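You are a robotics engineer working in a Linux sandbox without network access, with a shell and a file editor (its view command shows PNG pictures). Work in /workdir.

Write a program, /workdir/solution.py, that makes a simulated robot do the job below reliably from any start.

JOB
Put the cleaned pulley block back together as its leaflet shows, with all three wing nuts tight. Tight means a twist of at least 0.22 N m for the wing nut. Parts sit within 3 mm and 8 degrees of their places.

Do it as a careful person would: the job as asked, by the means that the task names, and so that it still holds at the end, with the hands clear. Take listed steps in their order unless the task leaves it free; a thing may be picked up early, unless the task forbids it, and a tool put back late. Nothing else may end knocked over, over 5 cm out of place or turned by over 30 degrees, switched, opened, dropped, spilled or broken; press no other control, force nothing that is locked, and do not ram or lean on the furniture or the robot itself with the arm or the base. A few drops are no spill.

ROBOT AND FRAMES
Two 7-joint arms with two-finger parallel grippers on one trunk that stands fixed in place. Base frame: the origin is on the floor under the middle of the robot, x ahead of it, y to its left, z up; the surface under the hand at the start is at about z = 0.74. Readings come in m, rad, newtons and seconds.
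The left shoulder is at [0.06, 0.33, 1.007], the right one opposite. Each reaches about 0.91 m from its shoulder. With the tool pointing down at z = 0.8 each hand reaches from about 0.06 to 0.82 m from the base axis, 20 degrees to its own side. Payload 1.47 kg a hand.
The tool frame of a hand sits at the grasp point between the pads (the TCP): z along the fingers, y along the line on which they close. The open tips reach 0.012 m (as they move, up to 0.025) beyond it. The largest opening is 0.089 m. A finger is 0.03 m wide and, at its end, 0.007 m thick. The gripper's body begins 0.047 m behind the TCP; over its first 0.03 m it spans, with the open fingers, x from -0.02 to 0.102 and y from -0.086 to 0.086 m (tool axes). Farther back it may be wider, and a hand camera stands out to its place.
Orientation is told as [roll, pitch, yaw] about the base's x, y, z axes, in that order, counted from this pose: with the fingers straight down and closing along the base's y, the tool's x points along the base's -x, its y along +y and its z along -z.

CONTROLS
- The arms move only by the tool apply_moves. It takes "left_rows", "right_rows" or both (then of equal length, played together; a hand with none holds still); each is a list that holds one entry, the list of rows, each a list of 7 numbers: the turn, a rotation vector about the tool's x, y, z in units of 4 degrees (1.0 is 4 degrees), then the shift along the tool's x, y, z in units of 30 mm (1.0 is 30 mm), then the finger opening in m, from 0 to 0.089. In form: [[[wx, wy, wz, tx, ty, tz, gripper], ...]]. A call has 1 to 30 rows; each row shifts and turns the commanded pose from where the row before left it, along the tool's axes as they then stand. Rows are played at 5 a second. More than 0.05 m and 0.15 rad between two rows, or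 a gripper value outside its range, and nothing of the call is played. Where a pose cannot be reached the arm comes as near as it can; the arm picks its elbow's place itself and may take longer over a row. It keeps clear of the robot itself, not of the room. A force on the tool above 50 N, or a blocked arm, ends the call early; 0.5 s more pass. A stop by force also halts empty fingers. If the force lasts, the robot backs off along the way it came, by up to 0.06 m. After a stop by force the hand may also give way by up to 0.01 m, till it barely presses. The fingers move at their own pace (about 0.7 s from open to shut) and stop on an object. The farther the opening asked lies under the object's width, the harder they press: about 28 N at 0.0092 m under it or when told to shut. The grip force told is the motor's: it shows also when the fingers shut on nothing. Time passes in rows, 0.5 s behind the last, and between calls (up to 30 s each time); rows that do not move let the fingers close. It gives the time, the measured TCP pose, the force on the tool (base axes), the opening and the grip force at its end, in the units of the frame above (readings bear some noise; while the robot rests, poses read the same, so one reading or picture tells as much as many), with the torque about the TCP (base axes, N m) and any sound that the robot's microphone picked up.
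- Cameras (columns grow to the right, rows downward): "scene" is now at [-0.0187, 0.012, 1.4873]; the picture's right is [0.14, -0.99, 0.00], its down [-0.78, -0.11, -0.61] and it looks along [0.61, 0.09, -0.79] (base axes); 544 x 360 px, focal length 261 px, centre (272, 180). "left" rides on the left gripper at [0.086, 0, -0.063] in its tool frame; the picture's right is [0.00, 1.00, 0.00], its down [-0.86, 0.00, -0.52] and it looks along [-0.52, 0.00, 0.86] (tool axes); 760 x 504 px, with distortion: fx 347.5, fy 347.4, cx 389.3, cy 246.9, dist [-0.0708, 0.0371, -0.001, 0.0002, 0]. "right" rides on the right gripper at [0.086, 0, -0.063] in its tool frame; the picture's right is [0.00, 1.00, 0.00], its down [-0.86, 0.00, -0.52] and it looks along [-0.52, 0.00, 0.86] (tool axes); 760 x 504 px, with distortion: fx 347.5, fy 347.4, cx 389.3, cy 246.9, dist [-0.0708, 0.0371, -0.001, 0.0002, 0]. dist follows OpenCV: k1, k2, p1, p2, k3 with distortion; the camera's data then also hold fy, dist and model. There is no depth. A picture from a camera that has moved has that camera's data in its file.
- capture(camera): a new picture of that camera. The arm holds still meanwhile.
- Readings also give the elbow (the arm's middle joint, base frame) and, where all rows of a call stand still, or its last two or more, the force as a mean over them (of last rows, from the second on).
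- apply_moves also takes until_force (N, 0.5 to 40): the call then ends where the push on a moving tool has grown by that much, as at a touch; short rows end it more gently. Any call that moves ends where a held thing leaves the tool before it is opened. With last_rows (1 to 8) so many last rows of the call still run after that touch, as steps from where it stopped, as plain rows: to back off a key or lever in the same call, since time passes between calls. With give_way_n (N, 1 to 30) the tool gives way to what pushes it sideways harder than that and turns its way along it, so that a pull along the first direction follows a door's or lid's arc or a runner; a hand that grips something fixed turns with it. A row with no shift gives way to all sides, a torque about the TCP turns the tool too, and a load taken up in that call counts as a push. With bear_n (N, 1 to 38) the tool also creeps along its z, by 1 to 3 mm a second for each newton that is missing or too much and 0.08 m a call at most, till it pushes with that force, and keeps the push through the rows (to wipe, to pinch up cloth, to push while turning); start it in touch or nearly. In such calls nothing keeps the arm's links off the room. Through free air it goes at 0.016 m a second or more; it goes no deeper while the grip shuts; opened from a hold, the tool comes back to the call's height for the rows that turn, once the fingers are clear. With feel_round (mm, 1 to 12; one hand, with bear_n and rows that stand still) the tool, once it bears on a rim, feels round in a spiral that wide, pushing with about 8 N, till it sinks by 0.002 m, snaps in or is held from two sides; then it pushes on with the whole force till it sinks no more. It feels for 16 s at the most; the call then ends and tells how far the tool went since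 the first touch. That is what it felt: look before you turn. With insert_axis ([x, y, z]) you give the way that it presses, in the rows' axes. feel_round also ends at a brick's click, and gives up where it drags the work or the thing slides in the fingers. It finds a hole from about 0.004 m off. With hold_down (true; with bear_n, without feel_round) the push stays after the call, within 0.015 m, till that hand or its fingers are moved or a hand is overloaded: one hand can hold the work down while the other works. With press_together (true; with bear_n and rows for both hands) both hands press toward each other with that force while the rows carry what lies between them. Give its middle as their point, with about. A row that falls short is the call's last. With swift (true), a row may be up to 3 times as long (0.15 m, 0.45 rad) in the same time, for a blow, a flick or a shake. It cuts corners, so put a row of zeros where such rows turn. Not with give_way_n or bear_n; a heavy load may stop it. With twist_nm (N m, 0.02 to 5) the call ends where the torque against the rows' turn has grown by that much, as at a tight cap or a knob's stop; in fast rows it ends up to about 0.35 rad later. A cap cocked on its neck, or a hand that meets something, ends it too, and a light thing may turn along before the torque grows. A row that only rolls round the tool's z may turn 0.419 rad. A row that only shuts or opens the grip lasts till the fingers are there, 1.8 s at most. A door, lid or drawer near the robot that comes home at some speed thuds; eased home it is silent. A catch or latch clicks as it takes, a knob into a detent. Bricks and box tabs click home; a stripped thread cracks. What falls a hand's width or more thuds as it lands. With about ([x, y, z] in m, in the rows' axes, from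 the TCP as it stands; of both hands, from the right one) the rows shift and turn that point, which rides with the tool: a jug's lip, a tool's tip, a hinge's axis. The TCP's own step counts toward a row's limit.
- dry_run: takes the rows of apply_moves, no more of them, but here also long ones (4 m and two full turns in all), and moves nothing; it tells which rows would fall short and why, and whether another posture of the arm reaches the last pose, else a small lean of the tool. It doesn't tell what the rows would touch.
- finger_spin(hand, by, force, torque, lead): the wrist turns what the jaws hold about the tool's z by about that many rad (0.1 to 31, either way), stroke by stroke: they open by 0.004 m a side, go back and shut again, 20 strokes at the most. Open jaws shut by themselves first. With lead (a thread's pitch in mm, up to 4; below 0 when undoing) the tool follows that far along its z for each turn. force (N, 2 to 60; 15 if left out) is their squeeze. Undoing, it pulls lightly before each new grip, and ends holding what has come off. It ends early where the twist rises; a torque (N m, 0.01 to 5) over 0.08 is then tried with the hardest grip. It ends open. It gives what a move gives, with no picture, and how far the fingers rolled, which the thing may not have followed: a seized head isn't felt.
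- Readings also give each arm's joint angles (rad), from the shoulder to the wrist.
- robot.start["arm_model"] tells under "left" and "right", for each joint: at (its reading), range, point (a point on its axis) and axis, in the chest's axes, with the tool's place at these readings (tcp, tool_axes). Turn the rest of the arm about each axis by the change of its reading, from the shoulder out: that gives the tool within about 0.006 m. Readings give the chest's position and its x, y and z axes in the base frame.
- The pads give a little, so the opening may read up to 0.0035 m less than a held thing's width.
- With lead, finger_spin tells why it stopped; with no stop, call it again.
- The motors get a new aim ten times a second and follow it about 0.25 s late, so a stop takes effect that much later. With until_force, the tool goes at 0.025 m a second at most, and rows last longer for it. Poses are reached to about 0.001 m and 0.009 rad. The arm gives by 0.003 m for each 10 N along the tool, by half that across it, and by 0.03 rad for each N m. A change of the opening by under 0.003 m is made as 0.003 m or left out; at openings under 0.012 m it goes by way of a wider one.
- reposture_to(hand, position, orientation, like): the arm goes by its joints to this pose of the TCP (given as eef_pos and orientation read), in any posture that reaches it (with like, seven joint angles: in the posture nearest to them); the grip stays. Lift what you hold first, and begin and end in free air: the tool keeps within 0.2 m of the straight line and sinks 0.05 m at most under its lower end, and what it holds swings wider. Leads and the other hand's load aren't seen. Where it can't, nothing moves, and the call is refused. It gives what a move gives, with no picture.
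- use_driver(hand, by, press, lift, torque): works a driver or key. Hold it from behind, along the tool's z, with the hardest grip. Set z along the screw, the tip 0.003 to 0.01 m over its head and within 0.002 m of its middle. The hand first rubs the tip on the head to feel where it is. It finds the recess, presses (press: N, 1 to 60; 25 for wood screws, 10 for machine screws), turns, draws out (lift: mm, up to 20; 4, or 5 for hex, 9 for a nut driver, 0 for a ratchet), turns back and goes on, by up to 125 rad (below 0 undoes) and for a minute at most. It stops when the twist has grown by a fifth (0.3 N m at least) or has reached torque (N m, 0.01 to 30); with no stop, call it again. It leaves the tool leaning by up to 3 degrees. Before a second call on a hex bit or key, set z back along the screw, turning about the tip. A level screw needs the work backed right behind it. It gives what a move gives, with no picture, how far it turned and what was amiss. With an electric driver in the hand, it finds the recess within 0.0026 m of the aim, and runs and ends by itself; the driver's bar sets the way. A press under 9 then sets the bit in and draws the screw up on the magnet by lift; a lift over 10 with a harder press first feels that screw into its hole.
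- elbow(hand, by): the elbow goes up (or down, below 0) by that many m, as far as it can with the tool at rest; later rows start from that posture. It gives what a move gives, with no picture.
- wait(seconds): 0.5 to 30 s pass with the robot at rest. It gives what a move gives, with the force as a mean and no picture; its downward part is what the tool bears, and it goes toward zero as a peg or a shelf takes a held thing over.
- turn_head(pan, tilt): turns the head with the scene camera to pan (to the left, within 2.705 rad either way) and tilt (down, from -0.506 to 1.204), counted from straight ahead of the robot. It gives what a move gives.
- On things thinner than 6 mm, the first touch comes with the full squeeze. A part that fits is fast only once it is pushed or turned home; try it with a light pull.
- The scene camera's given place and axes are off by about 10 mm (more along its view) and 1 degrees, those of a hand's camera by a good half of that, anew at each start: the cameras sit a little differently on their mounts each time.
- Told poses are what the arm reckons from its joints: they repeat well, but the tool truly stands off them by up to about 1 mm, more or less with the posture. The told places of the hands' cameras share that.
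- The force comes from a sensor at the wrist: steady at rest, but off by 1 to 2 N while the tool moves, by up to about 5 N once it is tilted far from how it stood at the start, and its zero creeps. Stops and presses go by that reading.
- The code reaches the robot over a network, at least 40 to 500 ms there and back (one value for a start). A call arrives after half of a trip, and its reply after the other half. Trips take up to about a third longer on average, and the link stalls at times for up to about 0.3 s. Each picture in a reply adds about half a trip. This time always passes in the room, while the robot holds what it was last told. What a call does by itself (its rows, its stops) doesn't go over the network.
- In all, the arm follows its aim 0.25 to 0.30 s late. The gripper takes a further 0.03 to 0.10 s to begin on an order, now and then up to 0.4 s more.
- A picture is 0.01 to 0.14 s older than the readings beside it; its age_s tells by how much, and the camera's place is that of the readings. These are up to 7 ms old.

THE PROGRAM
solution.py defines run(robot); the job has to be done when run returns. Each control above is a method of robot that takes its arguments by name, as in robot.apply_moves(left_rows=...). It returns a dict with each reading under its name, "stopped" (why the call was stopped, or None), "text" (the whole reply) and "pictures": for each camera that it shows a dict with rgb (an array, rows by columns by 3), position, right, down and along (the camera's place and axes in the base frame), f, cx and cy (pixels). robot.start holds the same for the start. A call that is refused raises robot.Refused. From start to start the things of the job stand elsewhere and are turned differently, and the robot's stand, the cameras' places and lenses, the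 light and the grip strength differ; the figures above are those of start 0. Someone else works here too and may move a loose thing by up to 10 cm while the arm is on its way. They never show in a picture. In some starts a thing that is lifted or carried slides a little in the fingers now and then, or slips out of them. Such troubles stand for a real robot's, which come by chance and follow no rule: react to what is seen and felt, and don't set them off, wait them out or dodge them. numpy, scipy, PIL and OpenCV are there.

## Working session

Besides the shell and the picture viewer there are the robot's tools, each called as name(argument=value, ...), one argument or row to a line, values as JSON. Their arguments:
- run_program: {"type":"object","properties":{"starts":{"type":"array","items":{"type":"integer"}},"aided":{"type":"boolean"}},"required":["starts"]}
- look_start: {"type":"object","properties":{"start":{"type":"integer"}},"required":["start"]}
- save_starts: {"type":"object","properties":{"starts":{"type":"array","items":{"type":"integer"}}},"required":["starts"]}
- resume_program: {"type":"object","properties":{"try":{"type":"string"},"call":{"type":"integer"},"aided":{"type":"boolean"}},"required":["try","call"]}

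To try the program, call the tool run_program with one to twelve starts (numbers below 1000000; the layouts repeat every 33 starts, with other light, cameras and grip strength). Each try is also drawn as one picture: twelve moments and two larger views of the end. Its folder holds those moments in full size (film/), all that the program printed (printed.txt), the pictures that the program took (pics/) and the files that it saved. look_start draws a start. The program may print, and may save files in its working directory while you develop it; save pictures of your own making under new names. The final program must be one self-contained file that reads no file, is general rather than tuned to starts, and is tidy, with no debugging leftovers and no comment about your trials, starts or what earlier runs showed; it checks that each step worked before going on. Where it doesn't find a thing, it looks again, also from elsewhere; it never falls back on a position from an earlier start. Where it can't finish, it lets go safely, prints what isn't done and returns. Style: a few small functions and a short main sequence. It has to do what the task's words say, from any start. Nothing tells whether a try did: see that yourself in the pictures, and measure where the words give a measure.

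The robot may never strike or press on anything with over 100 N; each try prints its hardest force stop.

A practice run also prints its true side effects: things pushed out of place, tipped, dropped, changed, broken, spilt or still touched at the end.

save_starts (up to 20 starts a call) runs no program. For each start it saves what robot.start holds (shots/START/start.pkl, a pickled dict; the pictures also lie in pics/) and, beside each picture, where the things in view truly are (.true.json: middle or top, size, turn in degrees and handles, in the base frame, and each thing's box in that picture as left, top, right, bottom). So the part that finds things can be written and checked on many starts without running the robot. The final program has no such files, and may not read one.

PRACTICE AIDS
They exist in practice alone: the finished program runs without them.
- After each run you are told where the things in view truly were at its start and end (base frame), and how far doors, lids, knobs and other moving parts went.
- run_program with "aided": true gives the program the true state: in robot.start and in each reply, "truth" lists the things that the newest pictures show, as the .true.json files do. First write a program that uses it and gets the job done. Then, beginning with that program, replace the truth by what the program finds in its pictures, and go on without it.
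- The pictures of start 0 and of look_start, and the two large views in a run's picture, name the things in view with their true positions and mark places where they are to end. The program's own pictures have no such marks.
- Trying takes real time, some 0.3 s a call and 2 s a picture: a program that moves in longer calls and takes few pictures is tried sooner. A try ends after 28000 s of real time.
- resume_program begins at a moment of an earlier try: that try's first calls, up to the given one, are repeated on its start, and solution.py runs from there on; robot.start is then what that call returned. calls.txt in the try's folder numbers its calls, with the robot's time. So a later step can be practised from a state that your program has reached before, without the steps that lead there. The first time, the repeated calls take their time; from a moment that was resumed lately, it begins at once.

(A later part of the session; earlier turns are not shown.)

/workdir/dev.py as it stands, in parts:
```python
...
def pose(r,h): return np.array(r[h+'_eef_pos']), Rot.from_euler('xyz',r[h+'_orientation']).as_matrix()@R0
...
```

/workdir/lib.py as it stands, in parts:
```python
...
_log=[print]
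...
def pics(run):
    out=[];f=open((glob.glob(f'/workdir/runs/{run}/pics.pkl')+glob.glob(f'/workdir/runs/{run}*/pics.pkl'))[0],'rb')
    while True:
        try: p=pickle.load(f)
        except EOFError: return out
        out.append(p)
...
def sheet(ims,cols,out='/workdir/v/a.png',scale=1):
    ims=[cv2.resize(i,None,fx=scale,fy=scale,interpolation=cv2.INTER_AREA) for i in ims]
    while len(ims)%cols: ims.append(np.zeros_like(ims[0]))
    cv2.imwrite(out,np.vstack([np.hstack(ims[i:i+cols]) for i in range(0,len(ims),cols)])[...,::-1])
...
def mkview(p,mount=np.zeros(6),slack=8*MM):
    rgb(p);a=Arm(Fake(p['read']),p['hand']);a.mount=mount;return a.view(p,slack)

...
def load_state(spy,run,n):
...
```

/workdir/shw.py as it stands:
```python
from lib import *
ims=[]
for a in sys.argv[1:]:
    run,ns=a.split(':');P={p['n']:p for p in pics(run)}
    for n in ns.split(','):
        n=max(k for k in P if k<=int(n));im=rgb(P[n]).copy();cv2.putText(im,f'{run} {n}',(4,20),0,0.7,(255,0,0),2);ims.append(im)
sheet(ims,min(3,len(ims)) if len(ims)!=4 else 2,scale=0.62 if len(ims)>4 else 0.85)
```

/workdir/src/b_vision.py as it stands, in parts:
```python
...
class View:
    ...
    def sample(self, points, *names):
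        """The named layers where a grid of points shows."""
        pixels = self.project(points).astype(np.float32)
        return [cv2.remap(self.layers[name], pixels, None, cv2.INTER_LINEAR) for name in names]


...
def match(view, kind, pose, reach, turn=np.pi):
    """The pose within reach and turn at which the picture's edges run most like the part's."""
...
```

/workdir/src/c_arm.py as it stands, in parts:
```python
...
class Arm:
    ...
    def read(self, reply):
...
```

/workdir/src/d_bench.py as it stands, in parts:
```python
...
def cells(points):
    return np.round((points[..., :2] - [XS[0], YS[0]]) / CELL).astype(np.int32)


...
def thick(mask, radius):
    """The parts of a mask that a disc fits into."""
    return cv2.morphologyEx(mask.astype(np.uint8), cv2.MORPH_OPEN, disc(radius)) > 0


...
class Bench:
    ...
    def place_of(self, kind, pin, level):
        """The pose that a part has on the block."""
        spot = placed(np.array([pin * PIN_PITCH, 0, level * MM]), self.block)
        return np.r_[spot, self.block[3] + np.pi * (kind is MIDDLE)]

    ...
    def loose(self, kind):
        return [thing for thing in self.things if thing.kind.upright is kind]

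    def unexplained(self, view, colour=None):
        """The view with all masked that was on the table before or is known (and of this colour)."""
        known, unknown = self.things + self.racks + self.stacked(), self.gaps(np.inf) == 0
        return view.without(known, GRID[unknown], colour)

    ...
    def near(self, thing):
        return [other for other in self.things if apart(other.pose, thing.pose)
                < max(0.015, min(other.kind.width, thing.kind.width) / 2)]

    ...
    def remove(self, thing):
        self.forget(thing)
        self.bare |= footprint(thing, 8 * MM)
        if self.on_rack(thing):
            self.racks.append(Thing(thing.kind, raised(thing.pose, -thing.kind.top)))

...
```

run_program(
  starts=[178,224,225,226,228,230,231,232,233,235],
)

```text
start 178: the program ran to its end; ended at 1182 s after 563 calls; force stops 0; side effects: none; picture: runs/034_start178/film.png
truly, at the start (base frame, m): red pinned cheek plate middle [0.439, 0.006, 0.77], turned 1.0 degrees; grooved sheave middle [0.472, 0.295, 0.748], turned -48.0 degrees; brass bush middle [0.647, 0.213, 0.749], turned -158.0 degrees; tall black spacer middle [0.545, 0.012, 0.749], turned -48.0 degrees; short silver collar middle [0.587, -0.075, 0.746], turned -73.0 degrees; grooved sheave middle [0.561, 0.172, 0.748], turned 41.0 degrees; brass bush middle [0.666, 0.154, 0.749], turned -94.0 degrees; tall black spacer middle [0.718, 0.289, 0.749], turned 134.0 degrees; short silver collar middle [0.668, -0.049, 0.746], turned 171.0 degrees; yellow hook middle [0.763, -0.102, 0.748], turned 5.0 degrees; grey middle plate middle [0.679, -0.26, 0.756], turned -90.0 degrees; red cover plate middle [0.769, -0.248, 0.756], turned -90.0 degrees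; wide washer middle [0.737, 0.123, 0.756], turned -95.0 degrees; wide washer middle [0.732, 0.069, 0.756], turned -95.0 degrees; wide washer middle [0.726, 0.014, 0.756], turned -95.0 degrees; wing nut middle [0.634, 0.081, 0.749], turned -152.0 degrees
truly, at the end (base frame, m): red pinned cheek plate middle [0.44, -0.01, 0.77], turned -146.0 degrees; yellow hook middle [0.513, 0.04, 0.765], turned -144.0 degrees; grey middle plate middle [0.414, -0.028, 0.765], turned -146.0 degrees; red cover plate middle [0.439, -0.01, 0.787], turned -146.0 degrees; wide washer middle [0.485, 0.021, 0.791], turned 137.0 degrees; wide washer middle [0.44, -0.009, 0.791], turned 137.0 degrees; wide washer middle [0.394, -0.04, 0.791], turned 137.0 degrees; wing nut middle [0.394, -0.041, 0.801], turned -59.0 degrees; wing nut middle [0.44, -0.01, 0.801], turned 116.0 degrees; wing nut middle [0.485, 0.021, 0.801], turned -162.0 degrees; rusty size seventeen socket middle [0.565, -0.42, 0.754], turned -90.0 degrees; rusty size twenty-four socket middle [0.565, -0.485, 0.758], turned -90.0 degrees; rusty size fourteen socket middle [0.565, -0.55, 0.753], turned -90.0 degrees; rusty size nineteen socket middle [0.63, -0.42, 0.755], turned -90.0 degrees; rusty size twelve socket middle [0.63, -0.485, 0.752], turned -90.0 degrees; red banana plug middle [0.402, 0.658, 0.747], turned 176.0 degrees
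The pulley block is together and its three wing nuts are tight.

start 224: the program ran to its end; ended at 1168 s after 583 calls; force stops 0; side effects: none; picture: runs/034_start224/film.png
truly, at the start (base frame, m): red pinned cheek plate middle [0.517, 0.136, 0.77], turned 49.0 degrees; grooved sheave middle [0.637, 0.317, 0.748], turned -125.0 degrees; brass bush middle [0.695, 0.122, 0.749], turned 139.0 degrees; tall black spacer middle [0.541, -0.038, 0.749], turned -103.0 degrees; short silver collar middle [0.587, -0.24, 0.746], turned 9.0 degrees; grooved sheave middle [0.495, 0.312, 0.748], turned 29.0 degrees; brass bush middle [0.679, 0.24, 0.749], turned 129.0 degrees; tall black spacer middle [0.692, 0.03, 0.749], turned -150.0 degrees; short silver collar middle [0.825, -0.083, 0.746], turned -19.0 degrees; yellow hook middle [0.523, 0.398, 0.748], turned -178.0 degrees; grey middle plate middle [0.667, -0.216, 0.756], turned -87.0 degrees; red cover plate middle [0.756, -0.199, 0.756], turned -87.0 degrees; wide washer middle [0.644, 0.175, 0.756], turned -88.0 degrees; wide washer middle [0.646, 0.12, 0.756], turned -88.0 degrees; wide washer middle [0.647, 0.065, 0.756], turned -88.0 degrees; wing nut middle [0.366, -0.138, 0.749], turned -168.0 degrees
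truly, at the end (base frame, m): red pinned cheek plate middle [0.437, -0.012, 0.77], turned -149.0 degrees; yellow hook middle [0.512, 0.033, 0.765], turned -147.0 degrees; grey middle plate middle [0.41, -0.028, 0.765], turned -149.0 degrees; red cover plate middle [0.436, -0.012, 0.787], turned -149.0 degrees; wide washer middle [0.39, -0.04, 0.791], turned 115.0 degrees; wide washer middle [0.484, 0.016, 0.791], turned 125.0 degrees; wide washer middle [0.437, -0.013, 0.791], turned 122.0 degrees; wing nut middle [0.437, -0.012, 0.801], turned 174.0 degrees; rusty size twenty-four socket middle [0.515, -0.435, 0.758], turned -90.0 degrees; rusty size fourteen socket middle [0.515, -0.5, 0.753], turned -90.0 degrees; rusty size seventeen socket middle [0.515, -0.37, 0.754], turned -90.0 degrees; rusty size twelve socket middle [0.58, -0.435, 0.752], turned -90.0 degrees; rusty size twenty-two socket middle [0.58, -0.5, 0.756], turned -90.0 degrees; rusty size nineteen socket middle [0.58, -0.37, 0.755], turned -90.0 degrees; long grey tube middle [0.66, -0.52, 0.762], turned -90.0 degrees; short black collar middle [0.66, -0.455, 0.747], turned -90.0 degrees
The pulley block is together and its three wing nuts are tight.

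start 225: the program ran to its end; ended at 1198 s after 598 calls; force stops 0; side effects: none; picture: runs/034_start225/film.png
truly, at the start (base frame, m): red pinned cheek plate middle [0.529, -0.002, 0.77], turned 44.0 degrees; grooved sheave middle [0.56, 0.376, 0.748], turned -57.0 degrees; brass bush middle [0.701, 0.36, 0.749], turned -20.0 degrees; tall black spacer middle [0.623, 0.237, 0.749], turned -128.0 degrees; short silver collar middle [0.75, -0.005, 0.746], turned 179.0 degrees; grooved sheave middle [0.554, 0.177, 0.748], turned -108.0 degrees; brass bush middle [0.565, 0.294, 0.749], turned 49.0 degrees; tall black spacer middle [0.393, 0.077, 0.749], turned -157.0 degrees; short silver collar middle [0.572, -0.162, 0.746], turned -16.0 degrees; yellow hook middle [0.384, 0.189, 0.748], turned 82.0 degrees; grey middle plate middle [0.662, -0.222, 0.756], turned -101.0 degrees; red cover plate middle [0.752, -0.228, 0.756], turned -101.0 degrees; wide washer middle [0.681, 0.216, 0.756], turned -96.0 degrees; wide washer middle [0.676, 0.161, 0.756], turned -96.0 degrees; wide washer middle [0.67, 0.106, 0.756], turned -96.0 degrees; wing nut middle [0.795, -0.126, 0.749], turned -163.0 degrees
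truly, at the end (base frame, m): red pinned cheek plate middle [0.452, 0.038, 0.77], turned -69.0 degrees; yellow hook middle [0.485, -0.044, 0.765], turned 115.0 degrees; grey middle plate middle [0.441, 0.067, 0.765], turned 112.0 degrees; red cover plate middle [0.452, 0.038, 0.787], turned 111.0 degrees; wide washer middle [0.432, 0.089, 0.791], turned -158.0 degrees; wide washer middle [0.472, -0.013, 0.791], turned -148.0 degrees; wide washer middle [0.452, 0.038, 0.791], turned -144.0 degrees; wing nut middle [0.472, -0.013, 0.801], turned -1.0 degrees; rusty size twenty-four socket middle [0.515, -0.435, 0.758], turned -90.0 degrees; rusty size fourteen socket middle [0.515, -0.5, 0.753], turned -90.0 degrees; rusty size seventeen socket middle [0.515, -0.37, 0.754], turned -90.0 degrees; rusty size twelve socket middle [0.58, -0.435, 0.752], turned -90.0 degrees; rusty size twenty-two socket middle [0.58, -0.5, 0.756], turned -90.0 degrees; rusty size nineteen socket middle [0.58, -0.37, 0.755], turned -90.0 degrees; long grey tube middle [0.66, -0.52, 0.762], turned -90.0 degrees; short black collar middle [0.66, -0.455, 0.747], turned -90.0 degrees
The pulley block is together and its three wing nuts are tight.

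start 226: the program ran to its end; ended at 1552 s after 673 calls; force stops 0; side effects: none; picture: runs/034_start226/film.png
truly, at the start (base frame, m): red pinned cheek plate middle [0.607, 0.255, 0.77], turned -100.0 degrees; grooved sheave middle [0.374, 0.433, 0.748], turned -54.0 degrees; brass bush middle [0.48, 0.326, 0.749], turned -97.0 degrees; tall black spacer middle [0.479, 0.577, 0.749], turned 13.0 degrees; grooved sheave middle [0.418, 0.195, 0.748], turned 50.0 degrees; brass bush middle [0.46, 0.46, 0.749], turned 34.0 degrees; tall black spacer middle [0.473, 0.052, 0.749], turned 13.0 degrees; short silver collar middle [0.536, 0.188, 0.746], turned -6.0 degrees; yellow hook middle [0.598, 0.458, 0.748], turned 65.0 degrees; grey middle plate middle [0.539, -0.135, 0.756], turned -95.0 degrees; red cover plate middle [0.63, -0.129, 0.756], turned -95.0 degrees; wide washer middle [0.589, 0.127, 0.756], turned -86.0 degrees; wide washer middle [0.593, 0.072, 0.756], turned -86.0 degrees; wide washer middle [0.596, 0.017, 0.756], turned -86.0 degrees; wing nut middle [0.643, 0.045, 0.749], turned -69.0 degrees; wing nut middle [0.49, 0.226, 0.749], turned 81.0 degrees
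truly, at the end (base frame, m): red pinned cheek plate middle [0.453, -0.027, 0.77], turned 132.0 degrees; yellow hook middle [0.395, 0.039, 0.765], turned -52.0 degrees; grey middle plate middle [0.474, -0.051, 0.765], turned -48.0 degrees; red cover plate middle [0.453, -0.027, 0.787], turned 132.0 degrees; wide washer middle [0.417, 0.014, 0.791], turned -126.0 degrees; wide washer middle [0.454, -0.027, 0.791], turned -127.0 degrees; wide washer middle [0.49, -0.067, 0.791], turned -128.0 degrees; wing nut middle [0.416, 0.014, 0.801], turned 104.0 degrees; wing nut middle [0.453, -0.027, 0.801], turned -63.0 degrees; wing nut middle [0.49, -0.068, 0.801], turned 106.0 degrees; rusty size fourteen socket middle [0.515, -0.4, 0.753], turned -90.0 degrees; rusty size twenty-four socket middle [0.515, -0.335, 0.758], turned -90.0 degrees; rusty size twenty-two socket middle [0.58, -0.4, 0.756], turned -90.0 degrees; white rack base middle [0.57, -0.55, 0.792], turned -90.0 degrees; rusty size twelve socket middle [0.58, -0.335, 0.752], turned -90.0 degrees; rusty size seventeen socket middle [0.515, -0.27, 0.754], turned -90.0 degrees
The pulley block is together and its three wing nuts are tight.

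start 228: the program ran to its end; ended at 1140 s after 553 calls; force stops 0; side effects: none; picture: runs/034_start228/film.png
truly, at the start (base frame, m): red pinned cheek plate middle [0.444, 0.026, 0.77], turned -2.0 degrees; grooved sheave middle [0.559, 0.389, 0.748], turned -36.0 degrees; brass bush middle [0.632, 0.07, 0.749], turned -163.0 degrees; tall black spacer middle [0.513, 0.27, 0.749], turned 116.0 degrees; short silver collar middle [0.711, -0.117, 0.746], turned -105.0 degrees; grooved sheave middle [0.559, 0.159, 0.748], turned -163.0 degrees; brass bush middle [0.402, 0.363, 0.749], turned 76.0 degrees; tall black spacer middle [0.705, 0.256, 0.749], turned 98.0 degrees; short silver collar middle [0.39, -0.291, 0.746], turned -176.0 degrees; yellow hook middle [0.722, 0.406, 0.748], turned 8.0 degrees; grey middle plate middle [0.69, -0.279, 0.756], turned -76.0 degrees; red cover plate middle [0.775, -0.245, 0.756], turned -76.0 degrees; wide washer middle [0.62, -0.04, 0.756], turned -84.0 degrees; wide washer middle [0.626, -0.095, 0.756], turned -84.0 degrees; wide washer middle [0.632, -0.149, 0.756], turned -84.0 degrees; wing nut middle [0.558, 0.046, 0.749], turned -80.0 degrees
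truly, at the end (base frame, m): red pinned cheek plate middle [0.407, 0.014, 0.77], turned -140.0 degrees; yellow hook middle [0.475, 0.071, 0.765], turned -139.0 degrees; grey middle plate middle [0.383, -0.006, 0.765], turned -140.0 degrees; red cover plate middle [0.407, 0.014, 0.787], turned 40.0 degrees; wide washer middle [0.449, 0.049, 0.791], turned -63.0 degrees; wide washer middle [0.365, -0.021, 0.791], turned -62.0 degrees; wide washer middle [0.407, 0.015, 0.791], turned -61.0 degrees; wing nut middle [0.449, 0.05, 0.801], turned 123.0 degrees; rusty size seventeen socket middle [0.515, -0.42, 0.754], turned -90.0 degrees; rusty size twenty-four socket middle [0.515, -0.485, 0.758], turned -90.0 degrees; rusty size fourteen socket middle [0.515, -0.55, 0.753], turned -90.0 degrees; rusty size nineteen socket middle [0.58, -0.42, 0.755], turned -90.0 degrees; rusty size twelve socket middle [0.58, -0.485, 0.752], turned -90.0 degrees; rusty size twenty-two socket middle [0.58, -0.55, 0.756], turned -90.0 degrees; red banana plug middle [0.352, 0.658, 0.747], turned 176.0 degrees; red banana plug middle [0.385, 0.666, 0.747], turned 176.0 degrees
The pulley block is together and its three wing nuts are tight.

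start 230: the program ran to its end; ended at 1176 s after 395 calls; force stops 0; side effects: none; picture: runs/034_start230/film.png
truly, at the start (base frame, m): red pinned cheek plate middle [0.422, -0.127, 0.77], turned -91.0 degrees; grooved sheave middle [0.389, 0.094, 0.748], turned -84.0 degrees; brass bush middle [0.626, 0.24, 0.749], turned 85.0 degrees; tall black spacer middle [0.684, 0.23, 0.749], turned -143.0 degrees; short silver collar middle [0.503, -0.181, 0.746], turned -13.0 degrees; grooved sheave middle [0.555, 0.072, 0.748], turned -68.0 degrees; brass bush middle [0.455, 0.044, 0.749], turned 60.0 degrees; tall black spacer middle [0.409, 0.389, 0.749], turned -165.0 degrees; short silver collar middle [0.622, -0.122, 0.746], turned 96.0 degrees; yellow hook middle [0.609, 0.325, 0.748], turned -76.0 degrees; grey middle plate middle [0.594, -0.231, 0.756], turned -117.0 degrees; red cover plate middle [0.68, -0.26, 0.756], turned -117.0 degrees; wide washer middle [0.669, 0.112, 0.756], turned -100.0 degrees; wide washer middle [0.659, 0.057, 0.756], turned -100.0 degrees; wide washer middle [0.649, 0.003, 0.756], turned -100.0 degrees; wing nut middle [0.53, 0.143, 0.749], turned 90.0 degrees
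truly, at the end (base frame, m): red pinned cheek plate middle [0.429, -0.073, 0.77], turned -165.0 degrees; grooved sheave middle [0.389, 0.094, 0.748], turned -84.0 degrees; brass bush middle [0.42, -0.163, 0.749], turned 109.0 degrees; short silver collar middle [0.503, -0.181, 0.746], turned -13.0 degrees; grooved sheave middle [0.555, 0.072, 0.748], turned -68.0 degrees; brass bush middle [0.438, -0.057, 0.754], turned 122.0 degrees; tall black spacer middle [0.483, -0.059, 0.754], turned -165.0 degrees; short silver collar middle [0.376, -0.088, 0.751], turned 92.0 degrees; yellow hook middle [0.609, 0.325, 0.748], turned -76.0 degrees; grey middle plate middle [0.594, -0.231, 0.756], turned -117.0 degrees; red cover plate middle [0.68, -0.26, 0.756], turned -117.0 degrees; rusty size seventeen socket middle [0.515, -0.42, 0.754], turned -90.0 degrees; rusty size twenty-four socket middle [0.515, -0.485, 0.758], turned -90.0 degrees; rusty size fourteen socket middle [0.515, -0.55, 0.753], turned -90.0 degrees; rusty size nineteen socket middle [0.58, -0.42, 0.755], turned -90.0 degrees; rusty size twelve socket middle [0.58, -0.485, 0.752], turned -90.0 degrees
Stopped: the bush has not gone down its pin. Not done: put on the bush; put on the sheave; put on the hook; put on the middle plate; put on the collar; put on the spacer; put on the bush; put on the sheave; put on the cover plate; put on the washer; put on the washer; put on the washer; start the wing nut on the hook pin; tighten the wing nut on the hook pin; start the wing nut on the middle pin; tighten the wing nut on the middle pin; start the wing nut on the tie pin; tighten the wing nut on the tie pin; retighten the wing nut on the hook pin; retighten the wing nut on the middle pin; retighten the wing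 nut on the tie pin.

start 231: the program ran to its end; ended at 1413 s after 604 calls; force stops 0; side effects: none; picture: runs/034_start231/film.png
truly, at the start (base frame, m): red pinned cheek plate middle [0.574, -0.028, 0.77], turned -172.0 degrees; grooved sheave middle [0.493, 0.456, 0.748], turned -153.0 degrees; brass bush middle [0.572, 0.35, 0.749], turned -41.0 degrees; tall black spacer middle [0.343, 0.203, 0.749], turned -127.0 degrees; short silver collar middle [0.891, -0.135, 0.746], turned 176.0 degrees; grooved sheave middle [0.474, 0.067, 0.748], turned 86.0 degrees; brass bush middle [0.584, 0.25, 0.749], turned -171.0 degrees; tall black spacer middle [0.551, 0.115, 0.749], turned -68.0 degrees; short silver collar middle [0.408, -0.012, 0.746], turned -39.0 degrees; yellow hook middle [0.604, 0.15, 0.748], turned 93.0 degrees; grey middle plate middle [0.576, -0.183, 0.756], turned -93.0 degrees; red cover plate middle [0.667, -0.174, 0.756], turned -93.0 degrees; wide washer middle [0.696, 0.172, 0.756], turned -85.0 degrees; wide washer middle [0.7, 0.118, 0.756], turned -85.0 degrees; wide washer middle [0.705, 0.063, 0.756], turned -85.0 degrees; wing nut middle [0.484, 0.167, 0.749], turned 167.0 degrees
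truly, at the end (base frame, m): red pinned cheek plate middle [0.45, -0.098, 0.77], turned 148.0 degrees; yellow hook middle [0.375, -0.051, 0.765], turned -30.0 degrees; grey middle plate middle [0.476, -0.115, 0.765], turned -32.0 degrees; red cover plate middle [0.45, -0.098, 0.787], turned 148.0 degrees; wide washer middle [0.403, -0.069, 0.791], turned 46.0 degrees; wide washer middle [0.45, -0.098, 0.791], turned 47.0 degrees; wide washer middle [0.496, -0.127, 0.791], turned 47.0 degrees; wing nut middle [0.403, -0.069, 0.801], turned -54.0 degrees; wing nut middle [0.45, -0.098, 0.801], turned -155.0 degrees; wing nut middle [0.496, -0.127, 0.801], turned 142.0 degrees; rusty size twenty-four socket middle [0.515, -0.435, 0.758], turned -90.0 degrees; rusty size fourteen socket middle [0.515, -0.5, 0.753], turned -90.0 degrees; rusty size seventeen socket middle [0.515, -0.37, 0.754], turned -90.0 degrees; rusty size twelve socket middle [0.58, -0.435, 0.752], turned -90.0 degrees; rusty size twenty-two socket middle [0.58, -0.5, 0.756], turned -90.0 degrees; rusty size nineteen socket middle [0.58, -0.37, 0.755], turned -90.0 degrees
The pulley block is together and its three wing nuts are tight.

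start 232: the program ran to its end; ended at 1096 s after 554 calls; force stops 0; side effects: none; picture: runs/034_start232/film.png
truly, at the start (base frame, m): red pinned cheek plate middle [0.517, -0.044, 0.77], turned 115.0 degrees; grooved sheave middle [0.556, 0.388, 0.748], turned -30.0 degrees; brass bush middle [0.545, 0.176, 0.749], turned -133.0 degrees; tall black spacer middle [0.45, 0.274, 0.749], turned 171.0 degrees; short silver collar middle [0.599, 0.293, 0.746], turned 127.0 degrees; grooved sheave middle [0.69, 0.308, 0.748], turned -69.0 degrees; brass bush middle [0.523, 0.457, 0.749], turned -123.0 degrees; tall black spacer middle [0.685, 0.462, 0.749], turned -120.0 degrees; short silver collar middle [0.529, -0.18, 0.746], turned -155.0 degrees; yellow hook middle [0.461, 0.47, 0.748], turned 86.0 degrees; grey middle plate middle [0.648, -0.105, 0.756], turned -112.0 degrees; red cover plate middle [0.737, -0.127, 0.756], turned -112.0 degrees; wide washer middle [0.698, 0.227, 0.756], turned -95.0 degrees; wide washer middle [0.693, 0.172, 0.756], turned -95.0 degrees; wide washer middle [0.688, 0.118, 0.756], turned -95.0 degrees; wing nut middle [0.372, -0.093, 0.749], turned 41.0 degrees
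truly, at the end (base frame, m): red pinned cheek plate middle [0.459, 0.018, 0.77], turned -54.0 degrees; yellow hook middle [0.511, -0.053, 0.765], turned 127.0 degrees; grey middle plate middle [0.44, 0.044, 0.765], turned 126.0 degrees; red cover plate middle [0.459, 0.019, 0.787], turned 126.0 degrees; wide washer middle [0.491, -0.026, 0.791], turned -145.0 degrees; wide washer middle [0.458, 0.018, 0.791], turned -132.0 degrees; wide washer middle [0.426, 0.063, 0.791], turned -131.0 degrees; wing nut middle [0.427, 0.063, 0.801], turned -145.0 degrees; wing nut middle [0.491, -0.026, 0.801], turned -62.0 degrees; wing nut middle [0.459, 0.018, 0.801], turned -55.0 degrees; rusty size fourteen socket middle [0.515, -0.45, 0.753], turned -90.0 degrees; rusty size twenty-four socket middle [0.515, -0.385, 0.758], turned -90.0 degrees; rusty size seventeen socket middle [0.515, -0.32, 0.754], turned -90.0 degrees; rusty size twenty-two socket middle [0.58, -0.45, 0.756], turned -90.0 degrees; rusty size twelve socket middle [0.58, -0.385, 0.752], turned -90.0 degrees; rusty size nineteen socket middle [0.58, -0.32, 0.755], turned -90.0 degrees
The pulley block is together and its three wing nuts are tight.

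start 233: the program ran to its end; ended at 1301 s after 564 calls; force stops 0; side effects: none; picture: runs/034_start233/film.png
truly, at the start (base frame, m): red pinned cheek plate middle [0.488, 0.161, 0.77], turned -120.0 degrees; grooved sheave middle [0.486, 0.343, 0.748], turned -115.0 degrees; brass bush middle [0.604, 0.143, 0.749], turned -7.0 degrees; tall black spacer middle [0.589, 0.031, 0.749], turned 167.0 degrees; short silver collar middle [0.441, -0.127, 0.746], turned 70.0 degrees; grooved sheave middle [0.576, 0.487, 0.748], turned 54.0 degrees; brass bush middle [0.652, 0.263, 0.749], turned 133.0 degrees; tall black spacer middle [0.694, 0.268, 0.749], turned 84.0 degrees; short silver collar middle [0.741, 0.269, 0.746], turned -2.0 degrees; yellow hook middle [0.682, 0.438, 0.748], turned 102.0 degrees; grey middle plate middle [0.68, -0.182, 0.756], turned -85.0 degrees; red cover plate middle [0.769, -0.161, 0.756], turned -85.0 degrees; wide washer middle [0.734, 0.163, 0.756], turned -116.0 degrees; wide washer middle [0.71, 0.114, 0.756], turned -116.0 degrees; wide washer middle [0.685, 0.065, 0.756], turned -116.0 degrees; wing nut middle [0.645, -0.055, 0.749], turned 156.0 degrees
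truly, at the end (base frame, m): red pinned cheek plate middle [0.474, 0.04, 0.77], turned 49.0 degrees; yellow hook middle [0.532, 0.107, 0.765], turned -130.0 degrees; grey middle plate middle [0.454, 0.016, 0.765], turned -131.0 degrees; red cover plate middle [0.474, 0.04, 0.787], turned -131.0 degrees; wide washer middle [0.438, -0.002, 0.791], turned -27.0 degrees; wide washer middle [0.474, 0.04, 0.791], turned 125.0 degrees; wide washer middle [0.51, 0.081, 0.791], turned 138.0 degrees; wing nut middle [0.474, 0.04, 0.801], turned 36.0 degrees; wing nut middle [0.51, 0.082, 0.801], turned -146.0 degrees; wing nut middle [0.438, -0.001, 0.801], turned 13.0 degrees; rusty size fourteen socket middle [0.565, -0.45, 0.753], turned -90.0 degrees; rusty size twenty-four socket middle [0.565, -0.385, 0.758], turned -90.0 degrees; rusty size seventeen socket middle [0.565, -0.32, 0.754], turned -90.0 degrees; rusty size twenty-two socket middle [0.63, -0.45, 0.756], turned -90.0 degrees; rusty size twelve socket middle [0.63, -0.385, 0.752], turned -90.0 degrees; rusty size nineteen socket middle [0.63, -0.32, 0.755], turned -90.0 degrees
The pulley block is together and its three wing nuts are tight.

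start 235: the program ran to its end; ended at 1354 s after 577 calls; force stops 0; side effects: none; picture: runs/034_start235/film.png
truly, at the start (base frame, m): red pinned cheek plate middle [0.659, 0.122, 0.77], turned 82.0 degrees; grooved sheave middle [0.486, 0.238, 0.748], turned -81.0 degrees; brass bush middle [0.668, -0.067, 0.749], turned -88.0 degrees; tall black spacer middle [0.73, 0.216, 0.749], turned 161.0 degrees; short silver collar middle [0.442, -0.105, 0.746], turned -141.0 degrees; grooved sheave middle [0.494, 0.343, 0.748], turned -170.0 degrees; brass bush middle [0.707, 0.271, 0.749], turned 23.0 degrees; tall black spacer middle [0.557, -0.019, 0.749], turned -116.0 degrees; short silver collar middle [0.684, -0.109, 0.746], turned -145.0 degrees; yellow hook middle [0.648, 0.413, 0.748], turned -78.0 degrees; grey middle plate middle [0.694, -0.28, 0.756], turned -93.0 degrees; red cover plate middle [0.784, -0.273, 0.756], turned -93.0 degrees; wide washer middle [0.742, 0.107, 0.756], turned -75.0 degrees; wide washer middle [0.757, 0.054, 0.756], turned -75.0 degrees; wide washer middle [0.772, 0.001, 0.756], turned -75.0 degrees; wing nut middle [0.596, -0.131, 0.749], turned -163.0 degrees
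truly, at the end (base frame, m): red pinned cheek plate middle [0.438, 0.023, 0.77], turned 125.0 degrees; yellow hook middle [0.388, 0.096, 0.765], turned -53.0 degrees; grey middle plate middle [0.456, -0.002, 0.765], turned -55.0 degrees; red cover plate middle [0.439, 0.023, 0.787], turned 125.0 degrees; wide washer middle [0.407, 0.068, 0.791], turned -131.0 degrees; wide washer middle [0.438, 0.024, 0.791], turned -130.0 degrees; wide washer middle [0.469, -0.022, 0.791], turned 49.0 degrees; wing nut middle [0.407, 0.068, 0.801], turned 29.0 degrees; wing nut middle [0.47, -0.022, 0.801], turned 118.0 degrees; wing nut middle [0.438, 0.023, 0.801], turned 23.0 degrees; rusty size seventeen socket middle [0.565, -0.42, 0.754], turned -90.0 degrees; rusty size twenty-four socket middle [0.565, -0.485, 0.758], turned -90.0 degrees; rusty size fourteen socket middle [0.565, -0.55, 0.753], turned -90.0 degrees; rusty size nineteen socket middle [0.63, -0.42, 0.755], turned -90.0 degrees; rusty size twelve socket middle [0.63, -0.485, 0.752], turned -90.0 degrees; red banana plug middle [0.402, 0.658, 0.747], turned 176.0 degrees
The pulley block is together and its three wing nuts are tight.
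```

```bash
cd /workdir && ./lg 034_start230 | grep -v -e locate | awk -F'[][]' '$2>=100 && $2<=200' | cut -c1-150 | head -70; echo; for f in runs/03[134]*/log.txt; do echo ${f:5:12} $(grep 'on hook' $f | tail -1 | tr -s ' '); done
```

```text
[103] block left [ 0.77 -0.22  0.   -0.13] 0.96 0.95 0.92
[103] on spacer 0.72 [-1.2 -0.6  0.   0. ]
[103] STATE fit spacer -1 5 t 232.9
[107] hover bush False left 0.0 210.00000000000003 0.98 [0. 0. 0. 0.]
[109] gripped 0.0187 [ 0.37  0.16 -0.14  0.11  0.  ]
[110] TROUBLE the left arm has not got where it was sent
[117] block left [-0.08  0.05  0.   -0.03] 0.96 0.94 0.96
[117] on bush 0.04 [0.  1.2 0.  0. ]
[121] block right [ 0.18  1.16  0.   -0.06] 0.97 0.96 0.92
[125] search bush [407.04 -21.25 740.  ] None 0
[127] search bush [480.  40. 740.] None 0
[129] search bush [320.  40. 740.] None 0
[131] search bush [ 480. -120.  740.] None 0
[133] search bush [ 320. -120.  740.] None 0
[138] rummage bush [407.04 -21.25 740.  ] False
[140] rummage bush [406.75 -20.59 740.  ] False
[143] block left [-0.39 -0.99  0.    0.04] 0.97 0.9 0.87
[147] hover bush False left 0.0 195.0 0.89 [-0.6  0.   0.   0. ]
[149] gripped 0.0187 [ 0.37  0.73 -0.17 -0.1   0.  ]
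[152] seat bush 4.5 True [ 0.16 -0.24 17.8   0.11  0.11] [-0.7  0.3  0.4]
[153] seat bush 9 True [ 0.26 -0.34 17.8   0.11  0.11] [-0.5  0.1 -0.2]
[155] felt round [-0.94 -3.64 17.6   0.11  0.29] [ 1.6 -0.5  2. ]
[156] seat bush 4.5 True [-1.24 -3.64 17.6  -0.01  0.23] [ 0.4 -0.3  1. ]
[158] felt round [ 3.26 -2.14 18.4   0.29 -0.23] [-1.5  0.6 -0.8]
[159] TROUBLE the bush has not gone down its pin
[161] put down bush True [ 480.36 -105.21  739.5   -26.01]
[165] block left [ 3.42 -2.16  0.    4.58] 0.96 0.93 0.93
[165] on bush 0.07 [0.  1.2 0.  0. ]
[168] block right [ 0.03  1.1   0.   -0.04] 0.96 0.93 0.93
[175] hover bush False right 0.0 150.0 0.97 [0. 0. 0. 0.]
[177] gripped 0.0187 [-0.12  0.23 -0.28 -0.   -0.11]
[180] seat bush 4.5 True [ 0.25  0.3  17.8   0.05  0.  ] [-0.2 -0.5  0.2]
[181] seat bush 9 True [ 0.35  0.4  17.8   0.05  0.  ] [-0.3 -0.5  0.3]
[183] felt round [ 3.15 -1.9  17.7  -0.07  0.29] [0.5 2.4 2.2]
[184] seat bush 4.5 True [ 2.75 -2.6  18.   -0.01  0.23] [-0.4  0.1  1.1]
[186] felt round [ 6.15 -2.3  17.4   0.45  0.17] [-1.3  2.4  3.4]
[187] TROUBLE the bush has not gone down its pin
[189] put down bush True [500.55 -97.44 739.5    6.47]
[193] block right [ 5.64 -4.11  0.   -4.89] 0.88 0.91 0.87
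[193] on bush 0.09 [1.2 0.6 0.  0. ]
[197] hover bush False right 0.0 150.0 0.97 [0.  0.6 0.  0. ]
[199] gripped 0.0187 [ 0.26 -0.62 -0.21 -0.11  0.  ]

031_start135 [171] on hook 0.96 [-1.96 0. 0. 2.15]
031_start139
031_start146 [164] on hook 0.96 [ 0. -1.96 0. 0. ]
031_start153 [181] on hook 0.97 [ 0. -1.96 0. 0. ]
031_start154 [162] on hook 0.96 [-1.96 0. 0. 0. ]
031_start161 [182] on hook 0.96 [-1.96 0. 0. 0. ]
031_start163 [165] on hook 0.96 [ 0. -1.96 0. 2.15]
031_start174 [177] on hook 0.96 [ 1.96 -1.96 0. -2.15]
031_start178
031_start189 [161] on hook 0.96 [1.96 0. 0. 2.15]
033_start139 [155] on hook 0.97 [ 0. -1.96 0. 0. ]
033_start178
033_start189 [164] on hook 0.96 [1.96 0. 0. 0. ]
033_start215 [152] on hook 0.97 [-1.96 0. 0. 2.15]
033_start216 [177] on hook 0.97 [1.96 0. 0. 0. ]
033_start217 [151] on hook 0.96 [ 0. -1.96 0. 0. ]
033_start218 [190] on hook 0.97 [1.96 0. 0. 0. ]
033_start221 [161] on hook 0.96 [ 0. -1.96 0. 2.15]
033_start223 [171] on hook 0.96 [ 0. -1.96 0. 0. ]
033_start224 [161] on hook 0.96 [ 0. -1.96 0. 0. ]
034_start178 [173] on hook 0.97 [ 0. -1.96 0. 0. ]
034_start224 [163] on hook 0.95 [ 0. -1.96 0. -2.15]
034_start225 [172] on hook 0.97 [-1.96 0. 0. 2.15]
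034_start226 [228] on hook 0.72 [ 1.96 0. 0. -2.15]
034_start228 [161] on hook 0.94 [ 0. -1.96 0. 0. ]
034_start230
034_start231 [173] on hook 0.95 [1.96 0. 0. 0. ]
034_start232 [157] on hook 0.97 [-1.96 0. 0. 0. ]
034_start233 [170] on hook 0.96 [ 0. -1.96 0. 0. ]
034_start235 [152] on hook 0.97 [1.96 0. 0. 0. ]
```

```bash
cd /workdir && for f in runs/034*/log.txt; do echo ${f:5:12} $(grep TROUBLE $f | sed 's/.*TROUBLE//' | sort | uniq -c | tr -s ' ' | tr '\n' ';') $(grep NUTS $f | tail -1); done | cut -c1-330
```

```text
034_start178 1 the right arm has not got where it was sent; 1 the spacer has been moved; [562] NUTS [(0.38, 0.0), (0.42, 0.0), (0.36, 0.0)]
034_start224 [582] NUTS [(0.4, 0.0), (0.46, 0.0), (0.43, 0.0)]
034_start225 1 the spacer has been moved; [596] NUTS [(0.35, 0.0), (0.51, 0.0), (0.44, 0.0)]
034_start226 4 the left arm has not got where it was sent; 1 the spacer has not gone down its pin; [672] NUTS [(0.48, 0.0), (0.49, 0.0), (0.35, 0.0)]
034_start228 1 the left arm has not got where it was sent; [552] NUTS [(0.32, 0.0), (0.52, 0.0), (0.38, 0.0)]
034_start230 11 the bush has not gone down its pin; 1 the left arm has not got where it was sent;
034_start231 1 the bush has been moved; [603] NUTS [(0.39, 0.0), (0.51, 0.0), (0.32, 0.0)]
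034_start232 [552] NUTS [(0.38, 0.0), (0.5, 0.0), (0.39, 0.0)]
034_start233 1 the left arm has not got where it was sent; [562] NUTS [(0.34, 0.0), (0.5, 0.0), (0.33, 0.0)]
034_start235 1 the spacer has been moved; [576] NUTS [(0.34, 0.0), (0.57, 0.0), (0.35, 0.0)]
```

```bash
cd /workdir && ./rng 034_start230 109 116; python shw.py 034_start230:117,121,123,138,140,143
```

```text
[109]  l 2  [0.4547, 0.0439, 0.7665] [-0.2, 0.0, 150.1] F [-0.3, 0.3, -0.1] w 0.0187 27.9 q [1.4, 0.55, -0.78, 2.14, 0.61, 0.69, -0.32] t 242.9 
[109] gripped 0.0187 [ 0.37  0.16 -0.14  0.11  0.  ]
[110]  l 14  [0.4076, -0.0206, 0.8389] [0.1, 0.1, 179.8] F [-0.3, 0.0, -0.4] w 0.0 22.8 q [1.75, 0.46, -1.02, 2.1, 0.52, 0.86, 0.42] t 245.5 STOP11 the held thing left the tool; the commanded 
[110] TROUBLE the left arm has not got where it was sent
[111]  l 2  [0.4074, -0.0209, 0.8387] [0.1, 0.1, 179.7] F [-0.3, -0.2, -0.2] w 0.0079 0.1 q [1.75, 0.46, -1.02, 2.1, 0.52, 0.86, 0.42] t 246.8 
[112]  l 5  [0.4077, -0.0208, 0.8605] [0.1, 0.1, 179.7] F [-0.2, 0.1, -0.4] w 0.0079 0.0 q [1.78, 0.41, -1.06, 2.08, 0.46, 0.9, 0.45] t 248.5 
[113]  l 4  [0.4077, -0.0208, 0.8604] [0.1, 0.1, 179.7] F [-0.2, 0.0, -0.4] w 0.0876 0.1 q [1.78, 0.41, -1.06, 2.08, 0.46, 0.9, 0.45] t 250.6 
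[114]  l 4  [0.4079, -0.0202, 0.9496] [0.2, 0.1, 179.7] F [-0.3, 0.0, -0.1] w 0.0876 0.1 q [1.93, 0.25, -1.22, 1.98, 0.26, 1.09, 0.59] t 252.1 
[115]     repos l  {'hand': 'left', 'position': [0.40727898576874777, -0.021341117037200433, 0.95], 'orientation': [0, 0, np.float64(3.1346493340013897)], 'like': [np.float64(0.7912126045721211), 0, 0, 2.1, 0, 1, np
[116]  l 10  [0.3478, -0.0214, 0.8613] [0.1, 19.8, -180.0] F [-0.3, 0.2, 0.0] w 0.0876 0.1 q [0.88, 0.01, 0.08, 2.43, -0.54, 0.57, 1.4] t 257.1 
```

View /workdir/v/a.png

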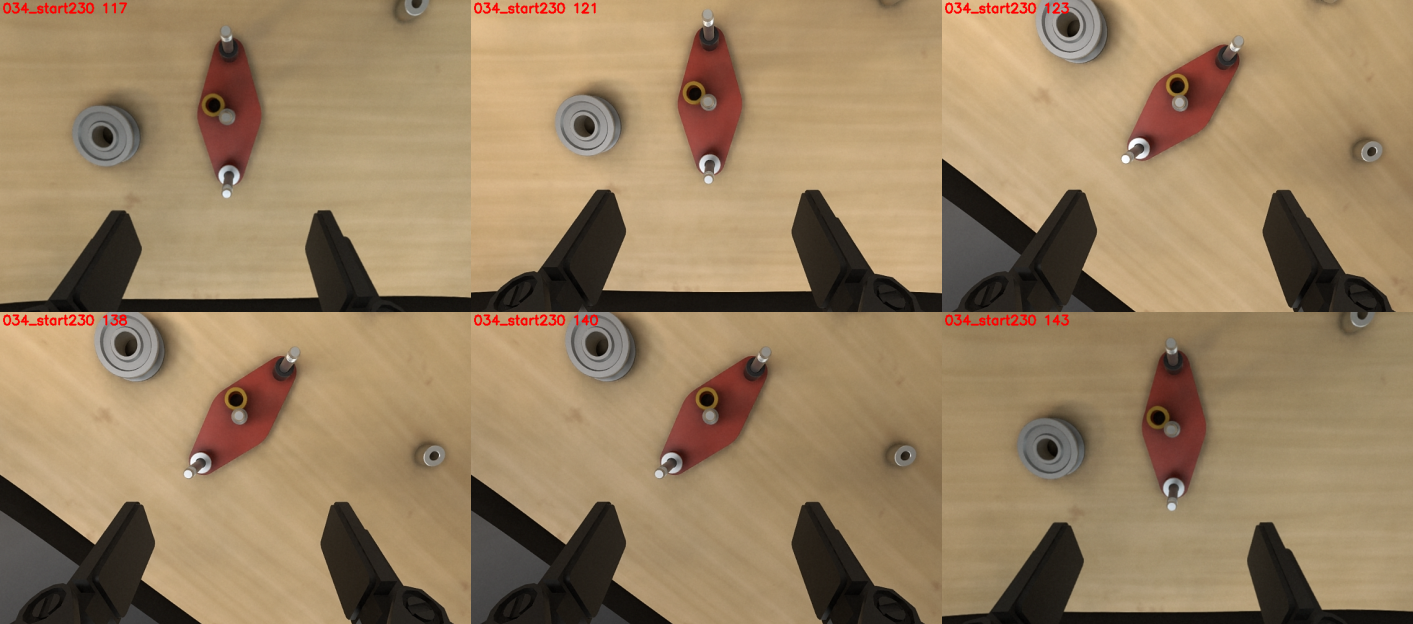

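```bash
cd /workdir && ./lg 034_start226 | grep -v -e locate -e 'block ' -e twist -e stroke | grep -A7 -e TROUBLE | cut -c1-140 | head -60; cat > t3.py <<'E'
from lib import *
job=load_state(None,'034_start230',103);B=job.bench
P={p['n']:p for p in pics('034_start230')}
B.remove([t for t in B.loose(BUSH) if t.pose[1]<0.1][0])
ims=[]
for n in (117,121,138,140):
    v=mkview(P[n],job.arms[P[n]['hand']=='right'].mount,2*MM)
    clear,layer=B.unexplained(v,'yellow').sample(GRID,'clear','yellow')
    c=cells(B.block);sl=np.s_[c[1]-30:c[1]+30,c[0]-45:c[0]+45]
    ims.append(cv2.resize((np.dstack([layer.clip(0,1),layer>0.7,1-clear])[sl]*255).astype(np.uint8),None,fx=6,fy=6,interpolation=0))
sheet(ims,2)
E
python t3.py
```

```text
[100] TROUBLE the left arm has not got where it was sent
[104] on spacer 0.55 [-0.6 -1.2  0.   0. ]
[111] search spacer [484.65 -19.78 740.  ] [520.25  58.38 740.    21.07] 1
[118] hover spacer True left -20.0 180.0 0.65 [3.6  1.8  0.   4.45]
[120] gripped 0.0157 [ 0.81  0.43  0.97 -0.08 -0.11]
[124] put down spacer True [330.06  41.74 739.78 146.78]
[131] hover spacer False left 0.0 225.0 0.98 [ 0.  -0.6  0.   0. ]
[133] gripped 0.0159 [-0.16 -0.43  0.06 -0.07  0.  ]
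--
[182] TROUBLE the left arm has not got where it was sent
[190] search hook [395.2   24.74 740.  ] [ 436.63   88.82  740.   -157.96] 1
[194] hover hook False left 0.0 0.0 0.73 [-1.96  0.    0.    0.  ]
[196] gripped 0.024 [ 0.37 -0.4  -0.34 -0.08 -0.23]
[197] TROUBLE the left arm has not got where it was sent
[203] on hook -0.05 [  1.96  -1.96   0.   -12.89]
[210] search hook [373.98 -20.74 740.  ] [408.91  36.21 740.   175.21] 1
[217] hover hook False left 0.0 0.0 0.5 [ 1.96  1.96  0.   -2.15]
[219] gripped 0.024 [-0.    0.13  0.46 -0.06 -0.11]
[222] seat hook 4.5 True [ 0.43 -0.16 -0.2   0.06 -0.17] [0.  0.3 0.1]
[228] on hook 0.72 [ 1.96  0.    0.   -2.15]
[228] STATE fit hook 1 17 t 545.0
--
[287] TROUBLE the spacer has not gone down its pin
[290] put down spacer True [ 440.67 -124.42  746.9   -70.2 ]
[294] on spacer 0.35 [-0.6  0.   0.   0. ]
[301] hover spacer False right 0.0 150.0 0.98 [0.6 0.6 0.  0. ]
[303] gripped 0.0159 [-0.72  0.28 -0.03  0.11  0.06]
[306] seat spacer 4.5 True [ 0.28  0.16  0.1  -0.21  0.  ] [ 0.  -0.1  0.8]
[310] on spacer 0.65 [-1.2  0.   0.   0. ]
[310] STATE fit spacer -1 27 t 775.6
--
[336] TROUBLE the left arm has not got where it was sent
[344] search sheave [392.71 284.12 740.  ] None 0
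[346] search sheave [320. 360. 740.] [382.12 370.29 740.     0.  ] 1
[350] hover sheave False left 0.0 180.0 0.99 [ 0.   -0.69  0.    0.  ]
[352] gripped 0.0559 [-0.17 -0.09 -0.27 -0.02  0.  ]
[355] seat sheave 4.5 True [-0.29  0.23 15.3   0.34  0.29] [ 0.9 -0.4 -2.5]
[361] press [ 0.39 -0.45 13.87  0.03  0.  ]
[362] pressed [ 2.19 -3.45 -0.23 -0.37  0.11]
```

View /workdir/v/a.png

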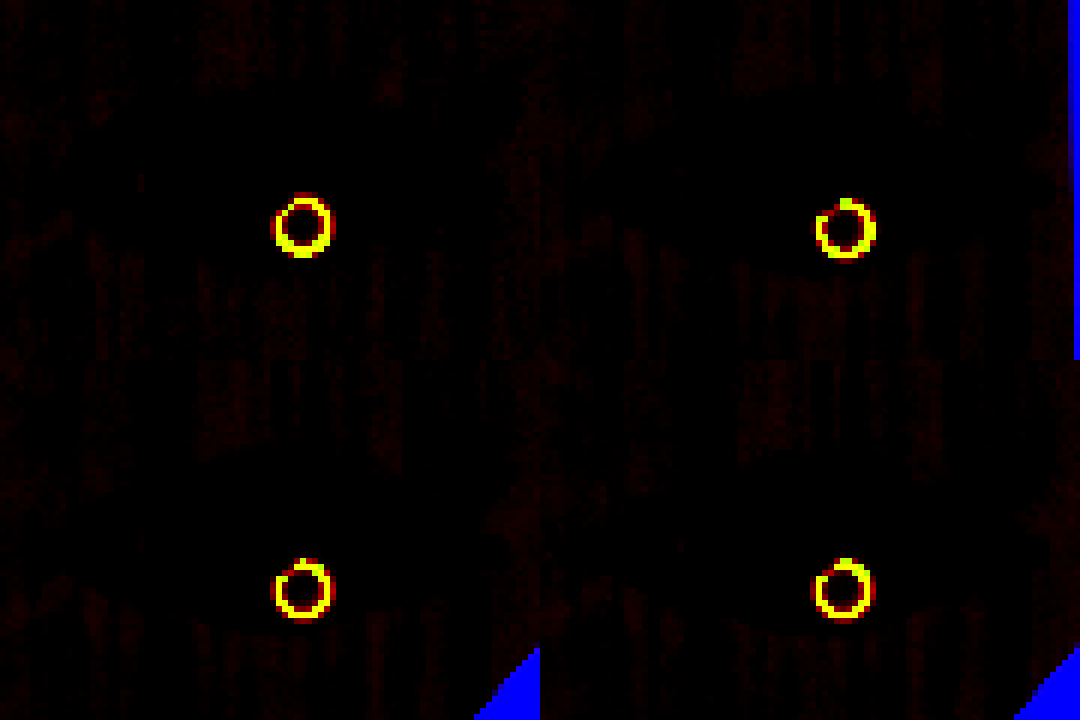

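```bash
cd /workdir && cat > t3.py <<'E'
from lib import *
import lib,re
from multiprocessing import Pool
lib._log[0]=lambda *a:None
def area(B,v,colour,near,close):
    clear,layer=B.unexplained(v,colour).sample(GRID,'clear',colour)
    m=(clear>0.99)&(layer>0.7)&(np.linalg.norm(GRID[...,:2]-near[:2],axis=2)<0.12)
    out=[]
    for c in close:
        mm_=m if not c else ~thick(~m,c)
        p,_=label(thick(mm_,2*MM));a=np.bincount(p.ravel(),p.ravel()>0)*4;out.append(a.max())
    return out
def one(run):
    P={p['n']:p for p in pics(run)};res=[]
    for n in re.findall(r'\[(\d+)\] STATE (?:fit|set_up)',open(f'runs/{run}/log.txt').read()):
        n=int(n);job=load_state(None,run,n);B=job.bench;k=len(B.stack)-2
        if k==0 or n not in P or B.stack[-1][0] in(HOOK,SHEAVE): continue
        v=mkview(P[n],job.arms[P[n]['hand']=='right'].mount,2*MM)
        sc=lambda s:match(v,s[0],B.place_of(*s),2*MM,.3).score
        res.append(('pos',k-1,sc(LEAFLET[k-1])))
        if k<14:
            res.append(('neg',k,sc(LEAFLET[k])));res.append(('odd',k,area(B,v,LEAFLET[k][0].colour,B.block,(0,8*MM))))
    return res
runs=[r.split('/')[1] for r in glob.glob('runs/03[134]*/st')]
R=sum(Pool(6).map(one,runs),[])
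for k,s in enumerate(LEAFLET):
    g=lambda t:np.array([r[2] for r in R if r[0]==t and r[1]==k])
    p,n,o=g('pos'),g('neg'),g('odd')
    print(k,s[0].name,'pos',len(p) and np.percentile(p,[0,10,50]),'neg',len(n) and np.percentile(n,[50,90,100]),'odd lim',round(.15*s[0].area*1e6),len(o) and np.percentile(o,[50,90,100],axis=0).T.round().tolist())
E
nproc; time python t3.py
```

```text
2
0 collar pos [0.68 0.73 0.81] neg 0 odd lim 44 0
1 spacer pos [0.65 0.71 0.81] neg [0.51 0.59 0.61] odd lim 29 [[42.0, 107.0, 300.0], [116.0, 234.0, 336.0]]
2 bush pos [0.94 0.95 0.96] neg [0.02 0.05 0.07] odd lim 41 [[0.0, 0.0, 64.0], [0.0, 0.0, 112.0]]
3 sheave pos 0 neg [-0.1  -0.04 -0.03] odd lim 359 [[0.0, 0.0, 20.0], [0.0, 55.0, 124.0]]
4 hook pos 0 neg 0 odd lim 514 0
5 middle plate pos [0.66 0.7  0.88] neg 0 odd lim 752 0
6 collar pos [0.69 0.71 0.85] neg [-0.08 -0.05 -0.02] odd lim 44 [[0.0, 0.0, 20.0], [0.0, 62.0, 136.0]]
7 spacer pos [0.61 0.63 0.67] neg [0.32 0.44 0.51] odd lim 29 [[64.0, 161.0, 224.0], [92.0, 221.0, 364.0]]
8 bush pos [0.98 0.99 0.99] neg [0.33 0.37 0.38] odd lim 41 [[0.0, 0.0, 188.0], [0.0, 0.0, 204.0]]
9 sheave pos 0 neg [0.79 0.81 0.82] odd lim 359 [[0.0, 0.0, 20.0], [0.0, 0.0, 92.0]]
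10 cover plate pos [0.9  0.93 0.96] neg 0 odd lim 837 0
11 washer pos [0.57 0.68 0.81] neg [-0.05 -0.01  0.03] odd lim 56 [[0.0, 0.0, 352.0], [0.0, 0.0, 404.0]]
12 washer pos [0.9  0.94 0.98] neg [-0.14 -0.08 -0.04] odd lim 56 [[0.0, 0.0, 340.0], [0.0, 0.0, 392.0]]
13 washer pos [0.61 0.66 0.82] neg [-0.13 -0.08 -0.04] odd lim 56 [[0.0, 0.0, 324.0], [0.0, 0.0, 384.0]]
real	0m19.199s
user	0m34.186s
sys	0m2.592s
```

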